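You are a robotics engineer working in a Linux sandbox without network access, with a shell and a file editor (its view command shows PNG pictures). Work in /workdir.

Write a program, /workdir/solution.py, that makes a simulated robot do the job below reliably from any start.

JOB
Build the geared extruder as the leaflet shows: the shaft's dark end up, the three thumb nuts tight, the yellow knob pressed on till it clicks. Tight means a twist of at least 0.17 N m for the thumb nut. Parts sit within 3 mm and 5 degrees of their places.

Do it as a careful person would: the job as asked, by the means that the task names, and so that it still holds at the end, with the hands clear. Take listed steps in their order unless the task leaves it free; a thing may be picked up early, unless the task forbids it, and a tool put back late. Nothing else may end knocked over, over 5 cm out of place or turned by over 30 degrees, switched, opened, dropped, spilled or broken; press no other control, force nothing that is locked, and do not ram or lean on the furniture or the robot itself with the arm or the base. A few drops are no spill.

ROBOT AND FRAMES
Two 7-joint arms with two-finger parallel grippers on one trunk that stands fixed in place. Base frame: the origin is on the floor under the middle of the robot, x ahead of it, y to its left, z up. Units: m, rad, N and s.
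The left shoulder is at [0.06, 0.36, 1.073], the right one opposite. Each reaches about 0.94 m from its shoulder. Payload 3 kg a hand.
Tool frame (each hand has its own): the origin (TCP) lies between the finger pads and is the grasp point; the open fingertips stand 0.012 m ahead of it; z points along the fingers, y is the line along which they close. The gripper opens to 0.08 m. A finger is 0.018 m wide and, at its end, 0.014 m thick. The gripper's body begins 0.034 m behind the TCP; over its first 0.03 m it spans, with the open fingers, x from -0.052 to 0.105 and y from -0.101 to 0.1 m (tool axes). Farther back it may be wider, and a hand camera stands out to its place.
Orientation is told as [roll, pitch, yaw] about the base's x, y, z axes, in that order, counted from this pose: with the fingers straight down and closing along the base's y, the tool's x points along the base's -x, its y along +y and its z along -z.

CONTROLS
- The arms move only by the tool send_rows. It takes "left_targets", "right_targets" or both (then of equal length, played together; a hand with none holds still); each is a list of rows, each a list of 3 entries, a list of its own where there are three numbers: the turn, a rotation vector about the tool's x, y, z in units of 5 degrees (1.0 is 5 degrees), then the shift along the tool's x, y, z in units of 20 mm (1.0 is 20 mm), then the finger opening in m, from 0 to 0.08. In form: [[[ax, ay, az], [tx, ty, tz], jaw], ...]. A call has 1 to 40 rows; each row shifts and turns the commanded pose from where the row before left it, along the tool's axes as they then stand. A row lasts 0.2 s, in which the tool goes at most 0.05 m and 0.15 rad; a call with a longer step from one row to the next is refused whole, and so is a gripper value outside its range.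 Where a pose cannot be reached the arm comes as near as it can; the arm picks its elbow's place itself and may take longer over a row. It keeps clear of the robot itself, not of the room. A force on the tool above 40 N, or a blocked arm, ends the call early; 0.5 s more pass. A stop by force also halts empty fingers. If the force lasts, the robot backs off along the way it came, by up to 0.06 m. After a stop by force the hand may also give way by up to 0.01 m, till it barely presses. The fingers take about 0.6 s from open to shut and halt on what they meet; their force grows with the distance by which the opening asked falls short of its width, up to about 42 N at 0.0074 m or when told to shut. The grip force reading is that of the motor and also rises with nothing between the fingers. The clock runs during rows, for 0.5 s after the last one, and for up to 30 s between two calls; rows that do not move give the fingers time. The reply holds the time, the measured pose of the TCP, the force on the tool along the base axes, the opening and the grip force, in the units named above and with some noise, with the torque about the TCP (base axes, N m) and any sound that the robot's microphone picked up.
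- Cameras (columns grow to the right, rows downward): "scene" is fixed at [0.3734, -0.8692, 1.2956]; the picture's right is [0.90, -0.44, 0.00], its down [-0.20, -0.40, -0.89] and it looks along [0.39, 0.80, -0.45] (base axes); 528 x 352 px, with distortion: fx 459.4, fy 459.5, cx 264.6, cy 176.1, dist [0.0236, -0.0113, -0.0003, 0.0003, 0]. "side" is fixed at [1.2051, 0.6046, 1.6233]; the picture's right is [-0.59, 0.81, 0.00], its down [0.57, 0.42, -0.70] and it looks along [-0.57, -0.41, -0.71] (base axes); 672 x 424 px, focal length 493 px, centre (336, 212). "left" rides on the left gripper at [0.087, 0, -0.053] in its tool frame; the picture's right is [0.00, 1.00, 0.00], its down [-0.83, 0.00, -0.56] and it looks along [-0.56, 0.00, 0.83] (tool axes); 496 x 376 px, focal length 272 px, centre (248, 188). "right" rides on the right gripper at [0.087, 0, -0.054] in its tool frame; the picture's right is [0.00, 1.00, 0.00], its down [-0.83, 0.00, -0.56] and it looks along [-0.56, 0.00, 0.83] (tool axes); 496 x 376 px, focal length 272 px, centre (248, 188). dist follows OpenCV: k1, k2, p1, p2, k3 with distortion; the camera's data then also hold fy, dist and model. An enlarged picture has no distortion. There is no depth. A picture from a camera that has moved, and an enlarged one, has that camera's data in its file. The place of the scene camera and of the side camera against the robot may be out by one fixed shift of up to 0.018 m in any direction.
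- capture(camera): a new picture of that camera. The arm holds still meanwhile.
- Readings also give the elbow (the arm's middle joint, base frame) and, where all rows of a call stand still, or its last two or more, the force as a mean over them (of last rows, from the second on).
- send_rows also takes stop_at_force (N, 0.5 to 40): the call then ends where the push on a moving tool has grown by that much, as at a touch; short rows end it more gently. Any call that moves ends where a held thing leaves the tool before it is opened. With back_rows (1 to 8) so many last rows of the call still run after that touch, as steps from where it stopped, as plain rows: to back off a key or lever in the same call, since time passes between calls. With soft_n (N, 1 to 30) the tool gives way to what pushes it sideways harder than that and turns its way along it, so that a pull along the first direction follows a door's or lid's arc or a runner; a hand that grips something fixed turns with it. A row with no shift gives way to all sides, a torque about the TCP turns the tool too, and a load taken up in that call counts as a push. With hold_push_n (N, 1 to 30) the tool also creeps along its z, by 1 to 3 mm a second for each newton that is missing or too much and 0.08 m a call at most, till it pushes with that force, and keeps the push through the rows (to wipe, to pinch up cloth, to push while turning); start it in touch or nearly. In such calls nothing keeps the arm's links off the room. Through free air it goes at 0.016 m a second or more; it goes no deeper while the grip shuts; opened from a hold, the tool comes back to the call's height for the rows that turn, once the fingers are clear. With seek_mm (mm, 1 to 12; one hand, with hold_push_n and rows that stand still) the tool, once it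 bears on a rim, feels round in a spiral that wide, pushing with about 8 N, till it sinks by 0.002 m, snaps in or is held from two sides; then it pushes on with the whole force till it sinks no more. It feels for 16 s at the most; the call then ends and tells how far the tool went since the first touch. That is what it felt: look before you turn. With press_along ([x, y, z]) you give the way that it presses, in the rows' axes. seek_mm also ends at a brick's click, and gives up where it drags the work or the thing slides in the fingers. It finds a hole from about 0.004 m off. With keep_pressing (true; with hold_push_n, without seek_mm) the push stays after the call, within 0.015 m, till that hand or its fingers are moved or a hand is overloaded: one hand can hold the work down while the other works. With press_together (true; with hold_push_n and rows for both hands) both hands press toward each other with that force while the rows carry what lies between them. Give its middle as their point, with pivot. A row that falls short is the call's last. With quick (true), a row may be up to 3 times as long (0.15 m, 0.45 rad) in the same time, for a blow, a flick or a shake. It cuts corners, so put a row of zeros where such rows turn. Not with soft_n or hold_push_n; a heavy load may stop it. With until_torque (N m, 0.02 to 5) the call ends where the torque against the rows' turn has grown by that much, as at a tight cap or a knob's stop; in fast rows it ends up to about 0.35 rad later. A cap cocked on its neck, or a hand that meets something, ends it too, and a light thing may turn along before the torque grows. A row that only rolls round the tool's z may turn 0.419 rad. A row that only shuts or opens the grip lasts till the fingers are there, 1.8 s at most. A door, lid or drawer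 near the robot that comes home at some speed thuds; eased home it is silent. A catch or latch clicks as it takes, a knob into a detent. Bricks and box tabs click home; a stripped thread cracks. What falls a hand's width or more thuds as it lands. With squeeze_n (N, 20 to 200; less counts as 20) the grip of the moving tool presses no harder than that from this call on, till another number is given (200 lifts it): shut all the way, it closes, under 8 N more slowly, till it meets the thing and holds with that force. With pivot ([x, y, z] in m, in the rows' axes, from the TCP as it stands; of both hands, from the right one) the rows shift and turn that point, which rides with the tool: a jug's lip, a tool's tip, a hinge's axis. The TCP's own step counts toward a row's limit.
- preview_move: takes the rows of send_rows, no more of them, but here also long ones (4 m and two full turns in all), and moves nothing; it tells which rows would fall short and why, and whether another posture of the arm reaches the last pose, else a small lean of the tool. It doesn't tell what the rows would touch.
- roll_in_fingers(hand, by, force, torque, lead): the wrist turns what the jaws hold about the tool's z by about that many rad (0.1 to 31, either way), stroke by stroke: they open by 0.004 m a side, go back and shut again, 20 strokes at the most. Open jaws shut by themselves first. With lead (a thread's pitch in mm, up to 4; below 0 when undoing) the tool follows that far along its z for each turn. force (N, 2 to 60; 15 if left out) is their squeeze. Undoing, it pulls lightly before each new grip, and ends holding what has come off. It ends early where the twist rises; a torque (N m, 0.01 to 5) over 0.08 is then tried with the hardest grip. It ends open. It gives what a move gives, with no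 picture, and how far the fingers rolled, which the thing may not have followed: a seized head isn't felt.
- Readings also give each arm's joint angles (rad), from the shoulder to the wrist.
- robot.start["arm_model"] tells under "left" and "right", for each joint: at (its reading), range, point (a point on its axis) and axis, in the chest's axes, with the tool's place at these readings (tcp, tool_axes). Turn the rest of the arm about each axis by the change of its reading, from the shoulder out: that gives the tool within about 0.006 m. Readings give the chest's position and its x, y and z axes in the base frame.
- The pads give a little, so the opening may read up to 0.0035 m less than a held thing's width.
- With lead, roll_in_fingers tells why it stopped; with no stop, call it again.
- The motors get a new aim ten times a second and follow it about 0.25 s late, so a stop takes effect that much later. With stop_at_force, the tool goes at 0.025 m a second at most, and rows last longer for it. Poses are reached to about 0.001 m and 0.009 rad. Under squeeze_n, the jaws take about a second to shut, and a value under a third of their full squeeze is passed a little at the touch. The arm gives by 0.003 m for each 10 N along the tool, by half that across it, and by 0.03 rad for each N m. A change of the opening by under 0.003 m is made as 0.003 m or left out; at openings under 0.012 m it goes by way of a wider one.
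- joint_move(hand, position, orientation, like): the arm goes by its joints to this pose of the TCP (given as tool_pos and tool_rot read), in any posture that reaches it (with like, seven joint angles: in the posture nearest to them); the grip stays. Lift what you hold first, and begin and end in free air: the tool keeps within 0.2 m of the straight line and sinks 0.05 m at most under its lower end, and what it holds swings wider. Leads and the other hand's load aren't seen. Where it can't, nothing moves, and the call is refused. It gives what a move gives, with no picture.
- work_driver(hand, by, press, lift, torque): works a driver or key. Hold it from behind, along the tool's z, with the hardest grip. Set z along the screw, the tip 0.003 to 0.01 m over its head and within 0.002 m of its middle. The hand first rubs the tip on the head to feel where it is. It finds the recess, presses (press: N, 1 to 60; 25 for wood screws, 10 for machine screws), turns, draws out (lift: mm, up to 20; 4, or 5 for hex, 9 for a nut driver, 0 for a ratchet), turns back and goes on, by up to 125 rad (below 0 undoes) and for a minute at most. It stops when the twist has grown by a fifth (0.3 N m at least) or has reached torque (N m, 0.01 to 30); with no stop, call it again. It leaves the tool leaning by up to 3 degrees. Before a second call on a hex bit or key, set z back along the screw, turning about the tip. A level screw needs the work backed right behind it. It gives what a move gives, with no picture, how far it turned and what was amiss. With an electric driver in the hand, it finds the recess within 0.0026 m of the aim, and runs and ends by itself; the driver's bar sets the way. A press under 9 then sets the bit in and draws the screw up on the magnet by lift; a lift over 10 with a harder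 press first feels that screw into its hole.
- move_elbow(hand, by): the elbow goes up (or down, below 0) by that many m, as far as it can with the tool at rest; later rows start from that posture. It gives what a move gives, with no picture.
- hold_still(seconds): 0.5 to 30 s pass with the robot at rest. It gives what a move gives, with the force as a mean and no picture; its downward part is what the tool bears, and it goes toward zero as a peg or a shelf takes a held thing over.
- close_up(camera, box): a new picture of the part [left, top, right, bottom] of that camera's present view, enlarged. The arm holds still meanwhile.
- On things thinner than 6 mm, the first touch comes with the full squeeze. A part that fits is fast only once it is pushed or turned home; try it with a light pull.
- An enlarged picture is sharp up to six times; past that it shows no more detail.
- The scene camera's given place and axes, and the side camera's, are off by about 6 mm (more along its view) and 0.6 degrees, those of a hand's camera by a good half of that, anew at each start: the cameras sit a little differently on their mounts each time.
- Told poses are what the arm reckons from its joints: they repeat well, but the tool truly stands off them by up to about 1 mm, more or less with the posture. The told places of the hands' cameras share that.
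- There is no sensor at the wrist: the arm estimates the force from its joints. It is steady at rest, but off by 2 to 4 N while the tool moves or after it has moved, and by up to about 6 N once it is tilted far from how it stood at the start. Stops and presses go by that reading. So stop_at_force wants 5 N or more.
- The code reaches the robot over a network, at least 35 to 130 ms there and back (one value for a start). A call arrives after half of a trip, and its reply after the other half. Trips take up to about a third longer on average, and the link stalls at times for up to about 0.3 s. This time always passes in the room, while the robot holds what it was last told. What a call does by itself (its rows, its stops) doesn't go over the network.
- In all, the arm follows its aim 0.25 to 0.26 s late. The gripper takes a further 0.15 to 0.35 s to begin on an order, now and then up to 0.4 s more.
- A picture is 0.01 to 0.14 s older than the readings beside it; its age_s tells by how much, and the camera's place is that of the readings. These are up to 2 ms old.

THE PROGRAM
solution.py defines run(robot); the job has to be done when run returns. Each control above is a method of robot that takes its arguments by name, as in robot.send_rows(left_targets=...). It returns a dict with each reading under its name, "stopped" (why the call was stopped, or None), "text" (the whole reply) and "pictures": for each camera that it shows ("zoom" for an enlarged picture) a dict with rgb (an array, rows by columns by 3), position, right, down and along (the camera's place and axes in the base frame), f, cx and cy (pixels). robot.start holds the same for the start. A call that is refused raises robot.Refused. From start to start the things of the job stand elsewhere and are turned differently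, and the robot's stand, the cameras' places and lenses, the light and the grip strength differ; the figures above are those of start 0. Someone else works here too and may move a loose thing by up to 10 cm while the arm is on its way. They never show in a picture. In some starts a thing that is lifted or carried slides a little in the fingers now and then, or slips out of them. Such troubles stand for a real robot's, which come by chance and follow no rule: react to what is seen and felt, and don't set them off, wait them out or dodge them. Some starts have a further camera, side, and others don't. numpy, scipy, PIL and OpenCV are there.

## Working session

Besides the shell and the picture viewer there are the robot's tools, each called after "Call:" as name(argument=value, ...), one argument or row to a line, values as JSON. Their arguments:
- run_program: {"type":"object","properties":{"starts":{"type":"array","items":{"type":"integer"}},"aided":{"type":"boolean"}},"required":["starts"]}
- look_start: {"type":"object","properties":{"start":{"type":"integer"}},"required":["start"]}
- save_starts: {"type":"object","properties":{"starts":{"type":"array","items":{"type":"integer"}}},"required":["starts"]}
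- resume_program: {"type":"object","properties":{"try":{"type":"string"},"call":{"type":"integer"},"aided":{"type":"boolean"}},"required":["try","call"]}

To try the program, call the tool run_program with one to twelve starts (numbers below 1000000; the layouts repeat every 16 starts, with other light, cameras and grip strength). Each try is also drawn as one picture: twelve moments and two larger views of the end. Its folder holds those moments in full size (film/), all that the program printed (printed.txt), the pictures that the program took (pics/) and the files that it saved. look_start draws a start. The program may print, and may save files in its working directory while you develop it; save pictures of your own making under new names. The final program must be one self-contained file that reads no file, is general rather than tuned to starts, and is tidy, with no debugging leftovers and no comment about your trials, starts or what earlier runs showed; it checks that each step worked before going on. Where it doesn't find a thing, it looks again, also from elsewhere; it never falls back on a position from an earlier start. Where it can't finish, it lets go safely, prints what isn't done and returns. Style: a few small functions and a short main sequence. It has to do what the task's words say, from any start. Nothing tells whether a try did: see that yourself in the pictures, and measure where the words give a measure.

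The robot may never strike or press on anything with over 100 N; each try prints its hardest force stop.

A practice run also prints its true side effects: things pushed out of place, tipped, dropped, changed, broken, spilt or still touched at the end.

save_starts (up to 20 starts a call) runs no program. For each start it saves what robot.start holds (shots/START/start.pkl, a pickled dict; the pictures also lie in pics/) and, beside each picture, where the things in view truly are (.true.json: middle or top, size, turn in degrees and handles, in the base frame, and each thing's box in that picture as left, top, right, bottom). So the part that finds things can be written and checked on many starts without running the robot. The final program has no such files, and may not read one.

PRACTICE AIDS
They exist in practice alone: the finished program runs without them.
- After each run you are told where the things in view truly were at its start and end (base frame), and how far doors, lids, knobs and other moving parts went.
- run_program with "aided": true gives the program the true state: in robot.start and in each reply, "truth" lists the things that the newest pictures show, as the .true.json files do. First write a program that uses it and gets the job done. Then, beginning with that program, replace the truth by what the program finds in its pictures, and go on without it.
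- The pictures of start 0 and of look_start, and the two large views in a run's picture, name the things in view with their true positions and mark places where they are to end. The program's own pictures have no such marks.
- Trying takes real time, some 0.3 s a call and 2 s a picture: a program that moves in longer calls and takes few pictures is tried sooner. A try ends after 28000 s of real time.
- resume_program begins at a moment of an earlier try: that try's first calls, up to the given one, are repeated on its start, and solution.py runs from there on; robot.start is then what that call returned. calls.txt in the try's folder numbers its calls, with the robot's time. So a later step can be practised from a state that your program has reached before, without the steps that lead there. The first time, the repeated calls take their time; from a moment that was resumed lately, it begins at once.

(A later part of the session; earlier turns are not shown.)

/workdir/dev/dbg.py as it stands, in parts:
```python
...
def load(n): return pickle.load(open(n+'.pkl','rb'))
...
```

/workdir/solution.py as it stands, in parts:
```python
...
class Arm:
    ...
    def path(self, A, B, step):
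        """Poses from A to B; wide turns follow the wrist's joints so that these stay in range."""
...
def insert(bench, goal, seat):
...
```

Call:
run_program(
  starts=[144,145,146,147,148,149,150,151,152,153,154,155],
)

```text
start 144: the program ran to its end; ended at 1638 s after 877 calls; force stops 3, the hardest at 43 N; side effects: none; picture: runs/045_start144/film.png
truly, at the start (base frame, m): sealed bearing middle [0.745, 0.125, 0.758], turned -90.0 degrees; sealed bearing middle [0.745, 0.185, 0.758], turned -90.0 degrees; sealed bearing middle [0.745, 0.245, 0.758], turned -90.0 degrees; drive shaft middle [0.745, 0.305, 0.78], turned -90.0 degrees; large gear middle [0.815, 0.242, 0.76], turned -76.0 degrees; pinion middle [0.707, 0.194, 0.758], turned 47.0 degrees; brass drive roller middle [0.804, 0.343, 0.754], turned 28.0 degrees; nylon sleeve middle [0.855, 0.295, 0.759], turned -90.0 degrees; idler bridge middle [0.811, 0.099, 0.767], turned 77.0 degrees; long spacer middle [0.728, -0.172, 0.767], turned -161.0 degrees; bearing cover middle [0.835, -0.224, 0.763], turned -90.0 degrees; thumb nut middle [0.679, -0.359, 0.747], turned -39.0 degrees; thumb nut middle [0.815, -0.346, 0.756], turned 158.0 degrees; thumb nut middle [0.934, -0.41, 0.747], turned -14.0 degrees; feed knob middle [0.681, -0.118, 0.751], turned 52.0 degrees; extruder base middle [0.795, 0.004, 0.8], turned -90.0 degrees
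truly, at the end (base frame, m): sealed bearing middle [0.795, -0.016, 0.795], turned -113.0 degrees; sealed bearing middle [0.795, -0.035, 0.82], turned 94.0 degrees; sealed bearing middle [0.795, -0.017, 0.841], turned 45.0 degrees; drive shaft middle [0.795, -0.016, 0.823], turned 7.0 degrees; large gear middle [0.795, -0.016, 0.807], turned 176.0 degrees; pinion middle [0.795, 0.019, 0.808], turned 139.0 degrees; brass drive roller middle [0.795, -0.016, 0.82], turned 108.0 degrees; nylon sleeve middle [0.795, -0.017, 0.83], turned -120.0 degrees; idler bridge middle [0.795, -0.033, 0.816], turned -91.0 degrees; long spacer middle [0.796, 0.046, 0.816], turned 164.0 degrees; bearing cover middle [0.795, 0.002, 0.839], turned -91.0 degrees; thumb nut middle [0.767, -0.04, 0.851], turned 94.0 degrees; thumb nut middle [0.823, -0.041, 0.851], turned 121.0 degrees; thumb nut middle [0.796, 0.046, 0.851], turned 150.0 degrees; feed knob middle [0.795, -0.017, 0.855], turned -137.0 degrees
The extruder is built.

start 145: the program ran to its end; ended at 1592 s after 856 calls; force stops 3, the hardest at 44 N; side effects: none; picture: runs/045_start145/film.png
truly, at the start (base frame, m): sealed bearing middle [0.745, 0.025, 0.758], turned -90.0 degrees; sealed bearing middle [0.745, 0.085, 0.758], turned -90.0 degrees; sealed bearing middle [0.745, 0.145, 0.758], turned -90.0 degrees; drive shaft middle [0.745, 0.205, 0.78], turned -90.0 degrees; large gear middle [0.845, 0.13, 0.76], turned -141.0 degrees; pinion middle [0.715, -0.016, 0.758], turned -158.0 degrees; brass drive roller middle [0.658, 0.186, 0.746], turned 81.0 degrees; nylon sleeve middle [0.855, 0.195, 0.759], turned -90.0 degrees; idler bridge middle [0.668, -0.242, 0.752], turned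 0.0 degrees; long spacer middle [0.704, -0.071, 0.767], turned 148.0 degrees; bearing cover middle [0.835, -0.324, 0.763], turned -90.0 degrees; thumb nut middle [0.747, -0.5, 0.747], turned -145.0 degrees; thumb nut middle [0.918, -0.392, 0.756], turned -128.0 degrees; thumb nut middle [0.656, -0.392, 0.747], turned -95.0 degrees; feed knob middle [0.693, -0.142, 0.757], turned -79.0 degrees; extruder base middle [0.795, -0.096, 0.8], turned -90.0 degrees
truly, at the end (base frame, m): sealed bearing middle [0.795, -0.114, 0.795], turned -80.0 degrees; sealed bearing middle [0.795, -0.133, 0.82], turned -166.0 degrees; sealed bearing middle [0.795, -0.114, 0.841], turned -151.0 degrees; drive shaft middle [0.795, -0.115, 0.823], turned 10.0 degrees; large gear middle [0.795, -0.114, 0.807], turned -50.0 degrees; pinion middle [0.795, -0.079, 0.808], turned 175.0 degrees; brass drive roller middle [0.795, -0.114, 0.82], turned 51.0 degrees; nylon sleeve middle [0.795, -0.114, 0.83], turned -64.0 degrees; idler bridge middle [0.795, -0.131, 0.816], turned -91.0 degrees; long spacer middle [0.796, -0.052, 0.816], turned -132.0 degrees; bearing cover middle [0.795, -0.095, 0.839], turned -90.0 degrees; thumb nut middle [0.796, -0.052, 0.851], turned 93.0 degrees; thumb nut middle [0.823, -0.139, 0.851], turned -117.0 degrees; thumb nut middle [0.767, -0.138, 0.851], turned 153.0 degrees; feed knob middle [0.795, -0.114, 0.855], turned 44.0 degrees
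The large gear: it is not in the fingers.
The extruder is built.

start 146: the program ran to its end; ended at 1413 s after 766 calls; force stops 3, the hardest at 44 N; side effects: none; picture: runs/045_start146/film.png
truly, at the start (base frame, m): sealed bearing middle [0.745, 0.025, 0.758], turned -90.0 degrees; sealed bearing middle [0.745, 0.085, 0.758], turned -90.0 degrees; sealed bearing middle [0.745, 0.145, 0.758], turned -90.0 degrees; drive shaft middle [0.745, 0.205, 0.78], turned -90.0 degrees; large gear middle [0.819, 0.072, 0.76], turned 116.0 degrees; pinion middle [0.702, 0.139, 0.758], turned -37.0 degrees; brass drive roller middle [0.655, 0.21, 0.746], turned -24.0 degrees; nylon sleeve middle [0.855, 0.195, 0.759], turned -90.0 degrees; idler bridge middle [0.681, -0.28, 0.756], turned -99.0 degrees; long spacer middle [0.7, -0.246, 0.767], turned -114.0 degrees; bearing cover middle [0.835, -0.324, 0.763], turned -90.0 degrees; thumb nut middle [0.85, -0.49, 0.747], turned -2.0 degrees; thumb nut middle [0.731, -0.496, 0.747], turned -137.0 degrees; thumb nut middle [0.895, -0.414, 0.756], turned 14.0 degrees; feed knob middle [0.764, -0.335, 0.757], turned -15.0 degrees; extruder base middle [0.795, -0.096, 0.8], turned -90.0 degrees
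truly, at the end (base frame, m): sealed bearing middle [0.795, -0.116, 0.795], turned -61.0 degrees; sealed bearing middle [0.795, -0.136, 0.821], turned -165.0 degrees; sealed bearing middle [0.795, -0.117, 0.841], turned -168.0 degrees; drive shaft middle [0.795, -0.117, 0.823], turned -3.0 degrees; large gear middle [0.795, -0.117, 0.807], turned 43.0 degrees; pinion middle [0.796, -0.082, 0.808], turned -126.0 degrees; brass drive roller middle [0.795, -0.117, 0.82], turned -67.0 degrees; nylon sleeve middle [0.795, -0.117, 0.83], turned -66.0 degrees; idler bridge middle [0.795, -0.134, 0.816], turned -91.0 degrees; long spacer middle [0.796, -0.055, 0.816], turned -154.0 degrees; bearing cover middle [0.795, -0.098, 0.839], turned -91.0 degrees; thumb nut middle [0.796, -0.054, 0.851], turned 21.0 degrees; thumb nut middle [0.767, -0.14, 0.851], turned -128.0 degrees; thumb nut middle [0.823, -0.141, 0.851], turned -8.0 degrees; feed knob middle [0.795, -0.117, 0.855], turned -46.0 degrees
The extruder is built.

start 147: the program ran to its end; ended at 1662 s after 917 calls; force stops 1, the hardest at 40 N; side effects: none; picture: runs/045_start147/film.png
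truly, at the start (base frame, m): sealed bearing middle [0.745, 0.225, 0.758], turned -90.0 degrees; sealed bearing middle [0.745, 0.285, 0.758], turned -90.0 degrees; sealed bearing middle [0.745, 0.345, 0.758], turned -90.0 degrees; drive shaft middle [0.745, 0.405, 0.78], turned -90.0 degrees; large gear middle [0.841, 0.268, 0.757], turned -105.0 degrees; pinion middle [0.81, 0.207, 0.758], turned -94.0 degrees; brass drive roller middle [0.693, 0.402, 0.754], turned 39.0 degrees; nylon sleeve middle [0.855, 0.395, 0.759], turned -90.0 degrees; idler bridge middle [0.687, -0.023, 0.756], turned -53.0 degrees; long spacer middle [0.704, 0.08, 0.767], turned -12.0 degrees; bearing cover middle [0.835, -0.124, 0.763], turned -90.0 degrees; thumb nut middle [0.676, -0.302, 0.747], turned 175.0 degrees; thumb nut middle [0.743, -0.292, 0.747], turned 70.0 degrees; thumb nut middle [0.862, -0.247, 0.756], turned -176.0 degrees; feed knob middle [0.709, -0.121, 0.757], turned -71.0 degrees; extruder base middle [0.795, 0.104, 0.8], turned -90.0 degrees
truly, at the end (base frame, m): sealed bearing middle [0.793, 0.082, 0.795], turned 171.0 degrees; sealed bearing middle [0.793, 0.063, 0.82], turned 22.0 degrees; sealed bearing middle [0.793, 0.082, 0.841], turned -135.0 degrees; drive shaft middle [0.793, 0.082, 0.823], turned -170.0 degrees; large gear middle [0.793, 0.082, 0.807], turned -103.0 degrees; pinion middle [0.793, 0.117, 0.808], turned -89.0 degrees; brass drive roller middle [0.793, 0.082, 0.82], turned -64.0 degrees; nylon sleeve middle [0.793, 0.082, 0.83], turned -176.0 degrees; idler bridge middle [0.793, 0.066, 0.816], turned -91.0 degrees; long spacer middle [0.794, 0.144, 0.816], turned -117.0 degrees; bearing cover middle [0.793, 0.101, 0.839],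 turned -91.0 degrees; thumb nut middle [0.794, 0.144, 0.851], turned -179.0 degrees; thumb nut middle [0.764, 0.059, 0.851], turned 1.0 degrees; thumb nut middle [0.82, 0.058, 0.851], turned 149.0 degrees; feed knob middle [0.793, 0.082, 0.855], turned -1.0 degrees
The thumb nut: it is not in its place.
The extruder is built.

start 148: the program ran to its end; ended at 1673 s after 928 calls; force stops 3, the hardest at 54 N; side effects: none; picture: runs/045_start148/film.png
truly, at the start (base frame, m): sealed bearing middle [0.745, 0.025, 0.758], turned -90.0 degrees; sealed bearing middle [0.745, 0.085, 0.758], turned -90.0 degrees; sealed bearing middle [0.745, 0.145, 0.758], turned -90.0 degrees; drive shaft middle [0.745, 0.205, 0.78], turned -90.0 degrees; large gear middle [0.68, 0.02, 0.755], turned 19.0 degrees; pinion middle [0.693, -0.143, 0.758], turned -84.0 degrees; brass drive roller middle [0.801, 0.264, 0.746], turned -123.0 degrees; nylon sleeve middle [0.855, 0.195, 0.759], turned -90.0 degrees; idler bridge middle [0.785, -0.22, 0.767], turned -90.0 degrees; long spacer middle [0.704, -0.197, 0.767], turned -159.0 degrees; bearing cover middle [0.835, -0.324, 0.763], turned -90.0 degrees; thumb nut middle [0.711, -0.505, 0.747], turned -22.0 degrees; thumb nut middle [0.763, -0.386, 0.756], turned -123.0 degrees; thumb nut middle [0.745, -0.428, 0.756], turned -174.0 degrees; feed knob middle [0.699, -0.323, 0.757], turned 57.0 degrees; extruder base middle [0.795, -0.096, 0.8], turned -90.0 degrees
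truly, at the end (base frame, m): sealed bearing middle [0.794, -0.114, 0.795], turned -58.0 degrees; sealed bearing middle [0.794, -0.133, 0.821], turned -165.0 degrees; sealed bearing middle [0.794, -0.114, 0.841], turned 149.0 degrees; drive shaft middle [0.794, -0.114, 0.823], turned -62.0 degrees; large gear middle [0.794, -0.114, 0.807], turned -173.0 degrees; pinion middle [0.795, -0.078, 0.808], turned 170.0 degrees; brass drive roller middle [0.794, -0.114, 0.82], turned -65.0 degrees; nylon sleeve middle [0.794, -0.114, 0.83], turned -74.0 degrees; idler bridge middle [0.794, -0.131, 0.816], turned -91.0 degrees; long spacer middle [0.796, -0.052, 0.816], turned 174.0 degrees; bearing cover middle [0.794, -0.095, 0.839], turned -91.0 degrees; thumb nut middle [0.795, -0.052, 0.851], turned -161.0 degrees; thumb nut middle [0.822, -0.138, 0.851], turned 83.0 degrees; thumb nut middle [0.766, -0.137, 0.851], turned -130.0 degrees; feed knob middle [0.794, -0.114, 0.855], turned -1.0 degrees
The thumb nut: stopped in row 10 (right hand): the held thing left the tool; the commanded pose is now the measured one.
The thumb nut: stopped in row 10 (right hand): the held thing left the tool; the commanded pose is now the measured one.
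The thumb nut: it does not come to stand upright.
The extruder is built.

start 149: the program ran to its end; ended at 1797 s after 1014 calls; force stops 3, the hardest at 43 N; side effects: none; picture: runs/045_start149/film.png
truly, at the start (base frame, m): sealed bearing middle [0.745, 0.125, 0.758], turned -90.0 degrees; sealed bearing middle [0.745, 0.185, 0.758], turned -90.0 degrees; sealed bearing middle [0.745, 0.245, 0.758], turned -90.0 degrees; drive shaft middle [0.745, 0.305, 0.78], turned -90.0 degrees; large gear middle [0.82, 0.21, 0.763], turned -90.0 degrees; pinion middle [0.661, -0.081, 0.749], turned -96.0 degrees; brass drive roller middle [0.631, 0.354, 0.746], turned 149.0 degrees; nylon sleeve middle [0.855, 0.295, 0.759], turned -90.0 degrees; idler bridge middle [0.694, 0.009, 0.756], turned -84.0 degrees; long spacer middle [0.792, -0.123, 0.767], turned -28.0 degrees; bearing cover middle [0.835, -0.224, 0.763], turned -90.0 degrees; thumb nut middle [0.895, -0.365, 0.749], turned 153.0 degrees; thumb nut middle [0.706, -0.276, 0.756], turned -5.0 degrees; thumb nut middle [0.773, -0.399, 0.747], turned 153.0 degrees; feed knob middle [0.75, -0.223, 0.757], turned -177.0 degrees; extruder base middle [0.795, 0.004, 0.8], turned -90.0 degrees
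truly, at the end (base frame, m): sealed bearing middle [0.795, -0.019, 0.795], turned -38.0 degrees; sealed bearing middle [0.794, -0.038, 0.82], turned -135.0 degrees; sealed bearing middle [0.795, -0.019, 0.841], turned 22.0 degrees; drive shaft middle [0.795, -0.019, 0.823], turned 7.0 degrees; large gear middle [0.795, -0.019, 0.807], turned -22.0 degrees; pinion middle [0.795, 0.016, 0.808], turned -149.0 degrees; brass drive roller middle [0.795, -0.019, 0.82], turned -113.0 degrees; nylon sleeve middle [0.794, -0.019, 0.83], turned -138.0 degrees; idler bridge middle [0.794, -0.036, 0.816], turned -91.0 degrees; long spacer middle [0.795, 0.043, 0.816], turned -48.0 degrees; bearing cover middle [0.794, 0.0, 0.839], turned -91.0 degrees; thumb nut middle [0.766, -0.043, 0.851], turned 141.0 degrees; thumb nut middle [0.822, -0.043, 0.851], turned -171.0 degrees; thumb nut middle [0.796, 0.043, 0.851], turned 82.0 degrees; feed knob middle [0.794, -0.019, 0.855], turned 134.0 degrees
The brass roller: it is not in the fingers.
The thumb nut: the arm does not get there.
The extruder is built.

start 150: the program ran to its end; ended at 1742 s after 927 calls; force stops 3, the hardest at 44 N; side effects: none; picture: runs/045_start150/film.png
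truly, at the start (base frame, m): sealed bearing middle [0.745, 0.125, 0.758], turned -90.0 degrees; sealed bearing middle [0.745, 0.185, 0.758], turned -90.0 degrees; sealed bearing middle [0.745, 0.245, 0.758], turned -90.0 degrees; drive shaft middle [0.745, 0.305, 0.78], turned -90.0 degrees; large gear middle [0.85, 0.241, 0.757], turned -172.0 degrees; pinion middle [0.698, 0.111, 0.758], turned 34.0 degrees; brass drive roller middle [0.756, 0.278, 0.754], turned -79.0 degrees; nylon sleeve middle [0.855, 0.295, 0.759], turned -90.0 degrees; idler bridge middle [0.669, 0.023, 0.754], turned 19.0 degrees; long spacer middle [0.662, -0.197, 0.746], turned 97.0 degrees; bearing cover middle [0.835, -0.224, 0.763], turned -90.0 degrees; thumb nut middle [0.682, -0.293, 0.751], turned 64.0 degrees; thumb nut middle [0.765, -0.297, 0.756], turned 87.0 degrees; thumb nut middle [0.743, -0.362, 0.751], turned 55.0 degrees; feed knob middle [0.697, -0.176, 0.757], turned -156.0 degrees; extruder base middle [0.795, 0.004, 0.8], turned -90.0 degrees
truly, at the end (base frame, m): sealed bearing middle [0.796, -0.016, 0.796], turned -44.0 degrees; sealed bearing middle [0.796, -0.036, 0.821], turned -159.0 degrees; sealed bearing middle [0.796, -0.016, 0.841], turned 0.0 degrees; drive shaft middle [0.796, -0.016, 0.823], turned 180.0 degrees; large gear middle [0.796, -0.016, 0.807], turned -161.0 degrees; pinion middle [0.796, 0.019, 0.808], turned -61.0 degrees; brass drive roller middle [0.796, -0.017, 0.821], turned 8.0 degrees; nylon sleeve middle [0.796, -0.016, 0.83], turned -146.0 degrees; idler bridge middle [0.796, -0.033, 0.816], turned -90.0 degrees; long spacer middle [0.796, 0.045, 0.816], turned 167.0 degrees; bearing cover middle [0.795, 0.002, 0.839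], turned -90.0 degrees; thumb nut middle [0.767, -0.04, 0.851], turned -63.0 degrees; thumb nut middle [0.823, -0.041, 0.851], turned -2.0 degrees; thumb nut middle [0.796, 0.046, 0.851], turned 177.0 degrees; feed knob middle [0.796, -0.016, 0.855], turned 89.0 degrees
The extruder is built.

start 151: the program ran to its end; ended at 1540 s after 884 calls; force stops 4, the hardest at 42 N; side effects: none; picture: runs/045_start151/film.png
truly, at the start (base frame, m): sealed bearing middle [0.745, 0.125, 0.758], turned -90.0 degrees; sealed bearing middle [0.745, 0.185, 0.758], turned -90.0 degrees; sealed bearing middle [0.745, 0.245, 0.758], turned -90.0 degrees; drive shaft middle [0.745, 0.305, 0.78], turned -90.0 degrees; large gear middle [0.82, 0.21, 0.763], turned -90.0 degrees; pinion middle [0.702, -0.047, 0.758], turned 72.0 degrees; brass drive roller middle [0.658, 0.276, 0.746], turned -65.0 degrees; nylon sleeve middle [0.855, 0.295, 0.759], turned -90.0 degrees; idler bridge middle [0.699, -0.248, 0.767], turned -6.0 degrees; long spacer middle [0.718, 0.089, 0.767], turned -95.0 degrees; bearing cover middle [0.835, -0.224, 0.763], turned -90.0 degrees; thumb nut middle [0.914, -0.315, 0.756], turned -174.0 degrees; thumb nut middle [0.709, -0.35, 0.756], turned -168.0 degrees; thumb nut middle [0.662, -0.396, 0.747], turned 5.0 degrees; feed knob middle [0.795, -0.134, 0.757], turned 124.0 degrees; extruder base middle [0.795, 0.004, 0.8], turned -90.0 degrees
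truly, at the end (base frame, m): sealed bearing middle [0.794, -0.015, 0.795], turned -54.0 degrees; sealed bearing middle [0.793, -0.035, 0.821], turned -134.0 degrees; sealed bearing middle [0.794, -0.015, 0.841], turned -33.0 degrees; drive shaft middle [0.794, -0.015, 0.823], turned 167.0 degrees; large gear middle [0.794, -0.015, 0.807], turned -18.0 degrees; pinion middle [0.794, 0.019, 0.808], turned 5.0 degrees; brass drive roller middle [0.794, -0.015, 0.82], turned 138.0 degrees; nylon sleeve middle [0.794, -0.016, 0.83], turned -91.0 degrees; idler bridge middle [0.793, -0.032, 0.816], turned -91.0 degrees; long spacer middle [0.795, 0.046, 0.816], turned -157.0 degrees; bearing cover middle [0.793, 0.003, 0.839], turned -91.0 degrees; thumb nut middle [0.821, -0.04, 0.851], turned 141.0 degrees; thumb nut middle [0.765, -0.039, 0.851], turned 114.0 degrees; thumb nut middle [0.794, 0.046, 0.851], turned -129.0 degrees; feed knob middle [0.794, -0.015, 0.855], turned 89.0 degrees
The thumb nut: it is not in the fingers.
The extruder is built.

start 152: the program ran to its end; ended at 1470 s after 782 calls; force stops 4, the hardest at 43 N; side effects: none; picture: runs/045_start152/film.png
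truly, at the start (base frame, m): sealed bearing middle [0.745, 0.025, 0.758], turned -90.0 degrees; sealed bearing middle [0.745, 0.085, 0.758], turned -90.0 degrees; sealed bearing middle [0.745, 0.145, 0.758], turned -90.0 degrees; drive shaft middle [0.745, 0.205, 0.78], turned -90.0 degrees; large gear middle [0.82, 0.11, 0.763], turned -90.0 degrees; pinion middle [0.765, -0.013, 0.758], turned -134.0 degrees; brass drive roller middle [0.661, 0.215, 0.745], turned 50.0 degrees; nylon sleeve middle [0.855, 0.195, 0.759], turned -90.0 degrees; idler bridge middle [0.785, -0.22, 0.767], turned -90.0 degrees; long spacer middle [0.724, -0.062, 0.767], turned -96.0 degrees; bearing cover middle [0.835, -0.324, 0.763], turned -90.0 degrees; thumb nut middle [0.781, -0.49, 0.747], turned 74.0 degrees; thumb nut middle [0.693, -0.382, 0.756], turned -107.0 degrees; thumb nut middle [0.653, -0.434, 0.747], turned -63.0 degrees; feed knob middle [0.699, -0.335, 0.757], turned -25.0 degrees; extruder base middle [0.795, -0.096, 0.8], turned -90.0 degrees
truly, at the end (base frame, m): sealed bearing middle [0.795, -0.114, 0.795], turned -68.0 degrees; sealed bearing middle [0.794, -0.134, 0.821], turned -173.0 degrees; sealed bearing middle [0.795, -0.115, 0.841], turned -77.0 degrees; drive shaft middle [0.795, -0.115, 0.823], turned -7.0 degrees; large gear middle [0.795, -0.115, 0.807], turned -72.0 degrees; pinion middle [0.795, -0.08, 0.808], turned -53.0 degrees; brass drive roller middle [0.795, -0.115, 0.82], turned 33.0 degrees; nylon sleeve middle [0.794, -0.115, 0.83], turned -64.0 degrees; idler bridge middle [0.794, -0.131, 0.816], turned -91.0 degrees; long spacer middle [0.796, -0.053, 0.816], turned -54.0 degrees; bearing cover middle [0.794, -0.096, 0.839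], turned -91.0 degrees; thumb nut middle [0.796, -0.053, 0.851], turned 28.0 degrees; thumb nut middle [0.822, -0.139, 0.851], turned 152.0 degrees; thumb nut middle [0.766, -0.138, 0.851], turned 152.0 degrees; feed knob middle [0.795, -0.115, 0.855], turned 134.0 degrees
The extruder is built.

start 153: the program ran to its end; ended at 1955 s after 1044 calls; force stops 2, the hardest at 44 N; side effects: none; picture: runs/045_start153/film.png
truly, at the start (base frame, m): sealed bearing middle [0.745, 0.125, 0.758], turned -90.0 degrees; sealed bearing middle [0.745, 0.185, 0.758], turned -90.0 degrees; sealed bearing middle [0.745, 0.245, 0.758], turned -90.0 degrees; drive shaft middle [0.745, 0.305, 0.78], turned -90.0 degrees; large gear middle [0.82, 0.21, 0.763], turned -90.0 degrees; pinion middle [0.717, 0.064, 0.758], turned 44.0 degrees; brass drive roller middle [0.759, 0.332, 0.754], turned 18.0 degrees; nylon sleeve middle [0.855, 0.295, 0.759], turned -90.0 degrees; idler bridge middle [0.745, -0.134, 0.767], turned -104.0 degrees; long spacer middle [0.745, -0.19, 0.767], turned -90.0 degrees; bearing cover middle [0.835, -0.224, 0.763], turned -90.0 degrees; thumb nut middle [0.881, -0.387, 0.747], turned -109.0 degrees; thumb nut middle [0.753, -0.364, 0.749], turned -179.0 degrees; thumb nut middle [0.935, -0.301, 0.747], turned -86.0 degrees; feed knob middle [0.733, -0.25, 0.757], turned -135.0 degrees
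truly, at the end (base frame, m): sealed bearing middle [0.795, -0.017, 0.795], turned -40.0 degrees; sealed bearing middle [0.794, -0.037, 0.821], turned 103.0 degrees; sealed bearing middle [0.795, -0.017, 0.841], turned 30.0 degrees; drive shaft middle [0.795, -0.017, 0.823], turned 171.0 degrees; large gear middle [0.795, -0.017, 0.807], turned -101.0 degrees; pinion middle [0.795, 0.018, 0.808], turned 41.0 degrees; brass drive roller middle [0.795, -0.017, 0.82], turned 109.0 degrees; nylon sleeve middle [0.795, -0.017, 0.83], turned -141.0 degrees; idler bridge middle [0.794, -0.034, 0.816], turned -91.0 degrees; long spacer middle [0.795, 0.044, 0.816], turned -117.0 degrees; bearing cover middle [0.795, 0.002, 0.839], turned -90.0 degrees; thumb nut middle [0.796, 0.045, 0.851], turned -66.0 degrees; thumb nut middle [0.766, -0.041, 0.851], turned 143.0 degrees; thumb nut middle [0.822, -0.042, 0.851], turned -66.0 degrees; feed knob middle [0.795, -0.017, 0.855], turned 135.0 degrees
The bearing: stopped in row 15 (right hand): the held thing left the tool; the commanded pose is now the measured one.
The bearing: it is not in the fingers.
The bearing: stopped in row 22 (left hand): the held thing left the tool; the commanded pose is now the measured one.
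The bearing: stopped in row 17 (left hand): the held thing left the tool; the commanded pose is now the measured one.
The extruder is built.

start 154: the program ran to its end; ended at 1666 s after 899 calls; force stops 3, the hardest at 51 N; side effects: none; picture: runs/045_start154/film.png
truly, at the start (base frame, m): sealed bearing middle [0.745, 0.075, 0.758], turned -90.0 degrees; sealed bearing middle [0.745, 0.135, 0.758], turned -90.0 degrees; sealed bearing middle [0.745, 0.195, 0.758], turned -90.0 degrees; drive shaft middle [0.745, 0.255, 0.78], turned -90.0 degrees; large gear middle [0.695, -0.046, 0.757], turned 84.0 degrees; pinion middle [0.8, 0.142, 0.758], turned 72.0 degrees; brass drive roller middle [0.706, 0.258, 0.754], turned -112.0 degrees; nylon sleeve middle [0.855, 0.245, 0.759], turned -90.0 degrees; idler bridge middle [0.692, -0.164, 0.767], turned -8.0 degrees; long spacer middle [0.774, -0.243, 0.767], turned 71.0 degrees; bearing cover middle [0.835, -0.274, 0.763], turned -90.0 degrees; thumb nut middle [0.793, -0.437, 0.747], turned -127.0 degrees; thumb nut middle [0.866, -0.413, 0.749], turned -102.0 degrees; thumb nut middle [0.725, -0.356, 0.756], turned 118.0 degrees; feed knob middle [0.77, -0.302, 0.757], turned -93.0 degrees; extruder base middle [0.795, -0.046, 0.8], turned -90.0 degrees
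truly, at the end (base frame, m): sealed bearing middle [0.795, -0.065, 0.795], turned -8.0 degrees; sealed bearing middle [0.794, -0.085, 0.82], turned 18.0 degrees; sealed bearing middle [0.795, -0.065, 0.841], turned -36.0 degrees; drive shaft middle [0.795, -0.065, 0.823], turned 21.0 degrees; large gear middle [0.795, -0.065, 0.807], turned 64.0 degrees; pinion middle [0.796, -0.03, 0.808], turned -27.0 degrees; brass drive roller middle [0.795, -0.065, 0.82], turned 70.0 degrees; nylon sleeve middle [0.795, -0.065, 0.83], turned -165.0 degrees; idler bridge middle [0.794, -0.082, 0.816], turned -90.0 degrees; long spacer middle [0.796, -0.003, 0.816], turned 163.0 degrees; bearing cover middle [0.795, -0.046, 0.839], turned -91.0 degrees; thumb nut middle [0.796, -0.003, 0.851], turned -175.0 degrees; thumb nut middle [0.767, -0.089, 0.851], turned -84.0 degrees; thumb nut middle [0.823, -0.089, 0.851], turned 3.0 degrees; feed knob middle [0.795, -0.065, 0.855], turned 44.0 degrees
The bearing: it is not in the fingers.
The thumb nut: it is not in the fingers.
The extruder is built.

start 155: the program ran to its end; ended at 1612 s after 884 calls; force stops 3, the hardest at 44 N; side effects: none; picture: runs/045_start155/film.png
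truly, at the start (base frame, m): sealed bearing middle [0.745, 0.075, 0.758], turned -90.0 degrees; sealed bearing middle [0.745, 0.135, 0.758], turned -90.0 degrees; sealed bearing middle [0.745, 0.195, 0.758], turned -90.0 degrees; drive shaft middle [0.745, 0.255, 0.78], turned -90.0 degrees; large gear middle [0.846, 0.088, 0.757], turned -67.0 degrees; pinion middle [0.66, -0.092, 0.749], turned -52.0 degrees; brass drive roller middle [0.792, 0.205, 0.754], turned -109.0 degrees; nylon sleeve middle [0.855, 0.245, 0.759], turned -90.0 degrees; idler bridge middle [0.676, -0.017, 0.756], turned 86.0 degrees; long spacer middle [0.696, -0.307, 0.767], turned 68.0 degrees; bearing cover middle [0.835, -0.274, 0.763], turned -90.0 degrees; thumb nut middle [0.793, -0.443, 0.747], turned -132.0 degrees; thumb nut middle [0.695, -0.361, 0.756], turned -63.0 degrees; thumb nut middle [0.746, -0.367, 0.756], turned 81.0 degrees; feed knob middle [0.741, -0.289, 0.757], turned 64.0 degrees; extruder base middle [0.795, -0.046, 0.8], turned -90.0 degrees
truly, at the end (base frame, m): sealed bearing middle [0.795, -0.067, 0.795], turned -8.0 degrees; sealed bearing middle [0.795, -0.086, 0.82], turned 14.0 degrees; sealed bearing middle [0.795, -0.067, 0.841], turned -43.0 degrees; drive shaft middle [0.795, -0.067, 0.823], turned 21.0 degrees; large gear middle [0.795, -0.067, 0.807], turned -90.0 degrees; pinion middle [0.796, -0.032, 0.808], turned 8.0 degrees; brass drive roller middle [0.795, -0.067, 0.82], turned -63.0 degrees; nylon sleeve middle [0.796, -0.067, 0.83], turned -173.0 degrees; idler bridge middle [0.795, -0.083, 0.816], turned -90.0 degrees; long spacer middle [0.796, -0.004, 0.816], turned 33.0 degrees; bearing cover middle [0.795, -0.048, 0.839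], turned -90.0 degrees; thumb nut middle [0.796, -0.005, 0.851], turned -174.0 degrees; thumb nut middle [0.767, -0.091, 0.851], turned -70.0 degrees; thumb nut middle [0.823, -0.091, 0.851], turned 19.0 degrees; feed knob middle [0.796, -0.067, 0.855], turned -46.0 degrees
The extruder is built.
```

```bash
cd /workdir; cmp solution.py sol_045.py && echo same; ls runs/045_start144 | head; ls runs/045_start144/pics | wc -l; ls runs/045_start144/film; sed -n 1,5p runs/045_start144/calls.txt | cut -c1-300; cat dev/sheet.py; cat dev/lg; for s in $(seq 144 155); do echo $s $(grep -ci "click\|snap" runs/045_start$s/calls.txt) $(grep -ci "thud" runs/045_start$s/calls.txt); done
```

```text
same
calls.txt
film
film.png
pics
printed.txt
solution.py
528
00_0s.png
01_36s.png
02_123s.png
03_187s.png
04_291s.png
05_408s.png
06_565s.png
07_785s.png
08_1077s.png
09_1262s.png
10_1477s.png
11_1638s.png
1 2.6 s send_rows
2 4.8 s send_rows
3 4.9 s close_up
4 7.8 s send_rows
5 7.9 s close_up
import sys,glob,json,re,numpy as np,cv2
from PIL import Image
run,a,b=sys.argv[1],int(sys.argv[2]),int(sys.argv[3]); W=int(sys.argv[4]) if len(sys.argv)>4 else 176
T={int(l.split()[0]):l.split()[1] for l in open('/workdir/runs/%s/calls.txt'%run) if l[0].isdigit()}
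ims=[]
for n in range(a,b+1):
    p='/workdir/runs/%s/pics/%03d_zoom'%(run,n)
    try: c=json.load(open(p+'.json'))
    except Exception: continue
    im=np.clip(np.array(Image.open(p+'.png').convert('RGB').resize((W,W*3//4)))*1.4,0,255).astype('u1')[::-1,::-1].copy()
    for t,y in (('%d %.0fs'%(n,float(T[n])),11),('%.0f %.0f %.0f'%tuple(np.array(c['position'])*1e3),W*3//4-4)):
        cv2.putText(im,t,(2,y),0,.38,(0,0,0),3); cv2.putText(im,t,(2,y),0,.38,(255,255,255),1)
    ims.append(im)
cols=1760//W; rows=-(-len(ims)//cols); ims+=[ims[0]*0]*(rows*cols-len(ims))
Image.fromarray(np.vstack([np.hstack(ims[r*cols:(r+1)*cols]) for r in range(rows)])).save('/workdir/pics/sheet.png')
#!/bin/bash
# compact log view: lg RUN [from-pattern]
sed -n "/${2:-checkpoint 0 }/,\$p" /workdir/runs/$1/log.txt | grep -v "_base score 0.[6-9]\|^wall\|at grasp\|stopped: stopped in row.*: force\]\|stops so far\|lifted\|costs\|lean \[0. 0. 0.\]" | sed 's/ turned \[[^]]*\] at \[[^]]*\]//; s/  */ /g; s/\[ /[/g; s/ cpu [0-9]*//; s/ t[0-9]* *$//; s/hand out of reach, approached as far as the arm can: row [0-9]* //; s/ (1 is at the shoulder)//; s/ like 0.00//; s/ (the readings are from after the stop)//' | cut -c1-150
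144 0 0
145 0 0
146 0 0
147 0 0
148 0 0
149 0 0
150 0 0
151 0 0
152 0 0
153 0 0
154 0 0
155 0 0
```

View /workdir/runs/045_start153/film.png

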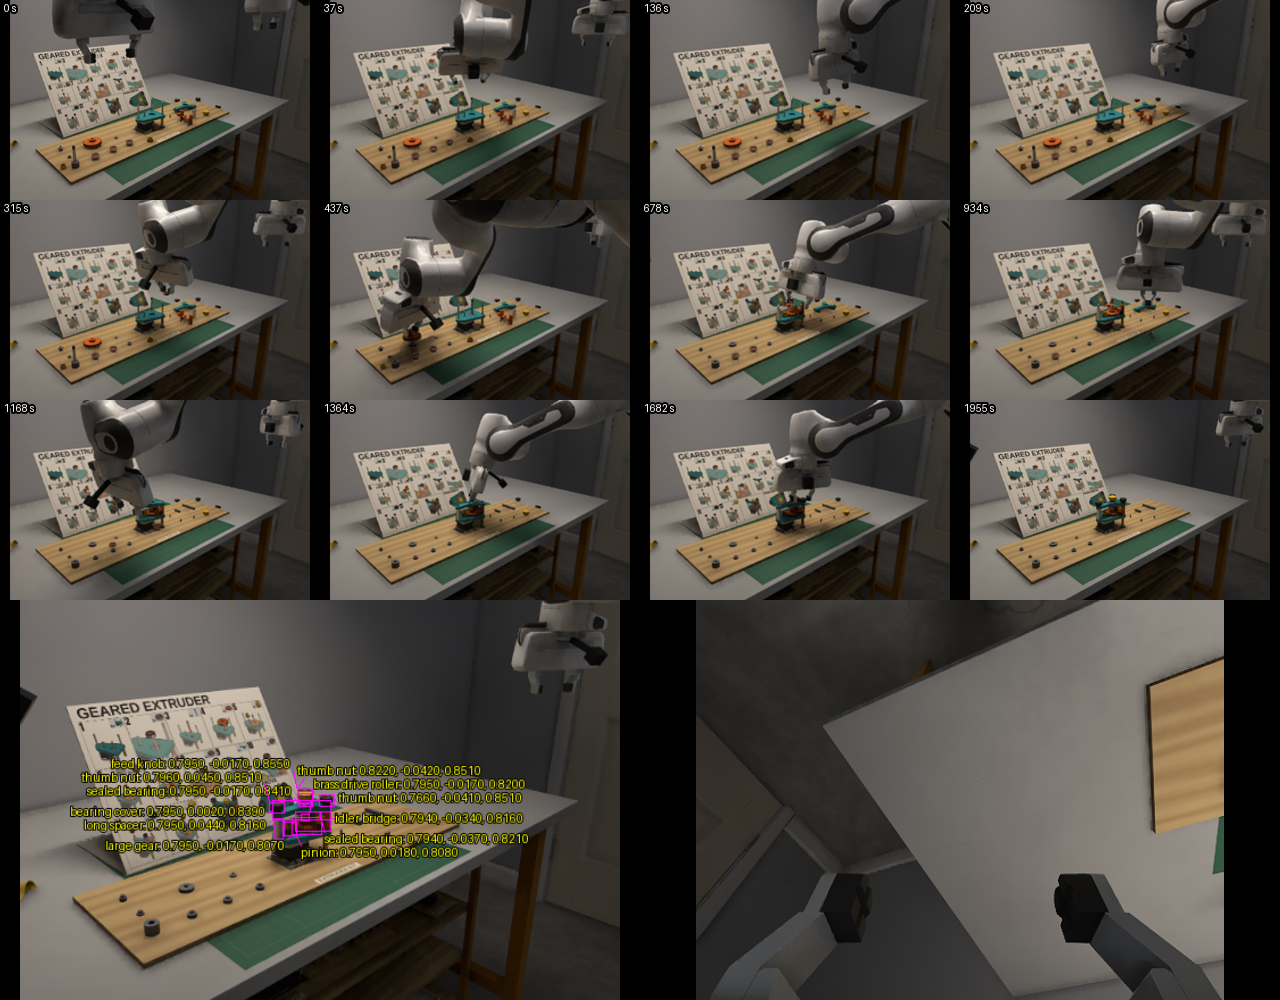

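```bash
cd /workdir; ls runs/045_start144/pics | head -8; cat runs/045_start144/pics/003_zoom.json; cat > dev/t_dark.py <<'EOF'
import sys,glob,json,numpy as np,cv2
from PIL import Image
sys.path.insert(0,'/workdir')
import solution as S
ends={144:(.795,-.016),145:(.795,-.115),146:(.795,-.116),147:(.795,.084),148:(.795,-.115),149:(.795,-.016),150:(.795,-.016),151:(.795,-.015),152:(.795,-.115),153:(.795,-.016),154:(.795,-.065),155:(.795,-.066)}
cols=[]
for s,(x,y) in ends.items():
    run='/workdir/runs/045_start%d'%s
    T={int(l.split()[0]):float(l.split()[1]) for l in open(run+'/calls.txt') if l[0].isdigit()}
    got=[]
    for p in sorted(glob.glob(run+'/pics/*_zoom.json'),key=lambda p:int(p.split('/')[-1].split('_')[0])):
        n=int(p.split('/')[-1].split('_')[0]); c=json.load(open(p))
        R=np.array([c['right'],c['down'],c['along']]); q=(np.array([[x,y,.854],[x,y,.812]])-c['position'])@R.T
        uv=q[:,:2]/q[:,2:]*c['f']+(c['cx'],c['cy'])
        im=np.array(Image.open(p[:-5]+'.png').convert('RGB'))
        if not (np.all(uv>15) and np.all(uv<np.array(im.shape[1::-1])-15)) or T[n]<200: continue
        d=uv[1]-uv[0]; L=np.linalg.norm(d); u=d/L; v=np.array([u[1],-u[0]]); k=c['f']/q[0,2]*.00025
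        M=np.c_[v*k,u*k,uv[0]-v*k*70-u*k*50]
        crop=cv2.warpAffine(im,M,(140,200),flags=cv2.WARP_INVERSE_MAP|cv2.INTER_LINEAR)
        f=crop.astype(float); orange=((f[...,0]>1.6*f[...,1])&(f[...,1]>1.5*f[...,2])&(f[...,0]>60)).mean()
        got.append((n,crop,orange))
    k=next(i for i,g in enumerate(got) if g[2]>.25 and all(h[2]>.1 for h in got[i:i+3]))
    col=[]
    for n,crop,_ in [got[k-3],got[k],got[k+1]]:
        crop=np.clip(crop*1.4,0,255).astype('u1'); cv2.putText(crop,'%d #%d'%(s,n),(2,12),0,.42,(0,0,0),3); cv2.putText(crop,'%d #%d'%(s,n),(2,12),0,.42,(255,255,255),1); col.append(crop)
    cols.append(np.vstack(col))
Image.fromarray(np.hstack(cols)).save('/workdir/pics/dark_045.png')
EOF
python3 dev/t_dark.py
```

```text
000_left.json
000_left.png
000_right.json
000_right.png
000_scene.json
000_scene.png
000_side.json
000_side.png
{"position": [0.6308, -0.0509, 1.1038], "right": [-0.0012, 1.0, -0.0005], "down": [0.8966, 0.0013, 0.443], "along": [0.443, 0.0001, -0.8966], "f": 364.6, "cx": 247.3, "cy": 207.4, "age_s": 0.047}Traceback (most recent call last):
  File "/workdir/dev/t_dark.py", line 16, in <module>
    if not (np.all(uv>15) and np.all(uv<np.array(im.shape[1::-1])-15)) or T[n]<200: continue
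                                                                          ~^^^
KeyError: 878
```

View /workdir/pics/dark_045.png

```text
The path /workdir/pics/dark_045.png does not exist. Please provide a valid path.
```

```bash
cd /workdir; sed -i 's/T\[n\]<200/T.get(n,0)<200/' dev/t_dark.py; python3 dev/t_dark.py
```

```text
(no output)
```

View /workdir/pics/dark_045.png

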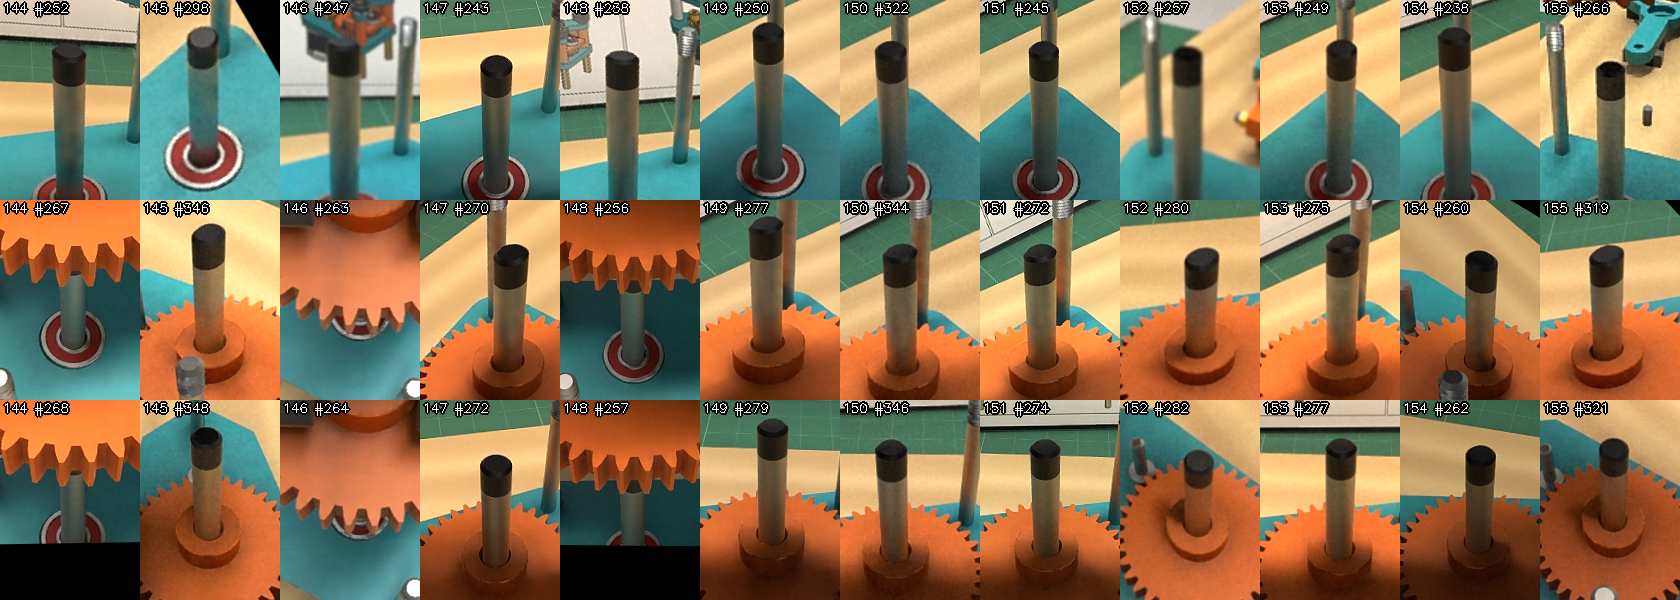

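```bash
cd /workdir; ls runs | tail -60 | tr '\n' ' '; echo; ls runs/039*; cat runs/039*/solution.py | head -70; cat runs/039*/printed.txt | head -60 | cut -c1-170; grep -o " g[0-9]* " runs/040_start104/log.txt | sort | uniq -c | sort -k1 -n -r | head
```

```text
040_start104 040_start108 040_start82 040_start85 040_start86 040_start90 040_start91 040_start93 040_start95 040_start97 040_start99 041_start0 041_start1 041_start10 041_start12 041_start13 041_start14 041_start15 041_start2 041_start4 041_start7 041_start8 041_start9 042_start8 043_start109 043_start112 043_start113 043_start114 043_start116 043_start119 043_start120 043_start121 043_start122 043_start123 043_start125 043_start126 044_start128 044_start129 044_start131 044_start133 044_start134 044_start136 044_start137 044_start139 044_start140 044_start141 044_start142 044_start143 045_start144 045_start145 045_start146 045_start147 045_start148 045_start149 045_start150 045_start151 045_start152 045_start153 045_start154 045_start155 
calls.txt
film
film.png
log.txt
printed.txt
solution.py
import sys; sys.path.insert(0,'/workdir/dev')
from dbg import *
from work import *
def run(robot):
    np.set_printoptions(precision=2,suppress=True,linewidth=190)
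    sys.stdout=open('log.txt','w',buffering=1)
    s0=pickle.load(open('/workdir/shots/0/start.pkl','rb')); robot=Spy(robot); st=dict(s0); st.update({k:v for k,v in robot.start.items() if k!='pictures'}); robot.start=st
    arm=Arm(robot,'right'); first=arm.aim; axis=apply(first,FINGERTIP*Z); jaw=.0314; arm.jaw=jaw
    def say(tag): note(arm,'%s %s'%(tag,arm.reading['right_wrist_torque']),first)
    def to(a,b,**k): return arm.send(arm.rows([turned(first,np.radians(x),axis) for x in np.linspace(a,b,int(abs(a-b)/2)+1)[1:]]),steer=False,**k)
    say('start')
    for a in range(0,-40,-8): to(a,a-8); say('open')
    to(-40,0); say('back')
    to(0,-30,until_torque=.1); say('open until .1'); arm.move(first)
    to(0,-30,until_torque=.2); say('open until .2'); arm.move(first)
    arm.grip(0,squeeze_n=34); say('shut')
    for a in range(0,-60,-4): to(a,a-4); say('shut')
    arm.wait(10); say('rest'); arm.grip(jaw); say('opened'); arm.move(first)
    for lim in (.2,.3,.4,.5,.7):
        arm.move(turned(first,.2,axis)); arm.move(first); arm.grip(0,squeeze_n=34); say('shut'); to(0,-30,until_torque=lim); say('until %.1f'%lim); arm.grip(jaw); say('opened'); arm.move(first)
    arm.grip(0,squeeze_n=200); say('hard')
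    for a in range(0,-32,-4): to(a,a-4); say('hard')
    arm.grip(jaw); say('opened'); arm.move(first)
    up=pose(axis,Rotation.align_vectors([-Z],[first[:3,2]])[0].as_matrix())@pose(-axis)@first; arm.move(up); first=up; say('upright')
    for t in (.2,.3,.5):
        r=arm.call('roll_in_fingers',hand='right',by=1.,force=30,torque=t,lead=1.); arm.aim=arm.tool; say('rolled')
     71  g0 
     45  g23 
     16  g 
      6  g24 
      3  g22 
      2  g5 
      1  g6 
      1  g1 
```

```bash
cd /workdir; for r in runs/03[3-9]* runs/04[0-3]*; do [ -f $r/log.txt ] && echo $r $(grep -o " g[0-9]*\b" $r/log.txt | tr -d ' g' | sort -n | tail -1); done | sort -k2 -n | head -14; cat dev/stub.py | head -80
```

```text
runs/034_start64
runs/035_start64
runs/038_start0
runs/038_start1
runs/041_start8
runs/033_start67 24
runs/036_start67 24
runs/040_start104 24
runs/040_start103 27
runs/041_start9 27
runs/043_start120 27
runs/033_start74 28
runs/041_start7 28
runs/043_start121 29
import sys; sys.path.insert(0,'/workdir/dev')
from dbg import drive
def run(robot):
    drive(robot, tries=8, minutes=170)
```

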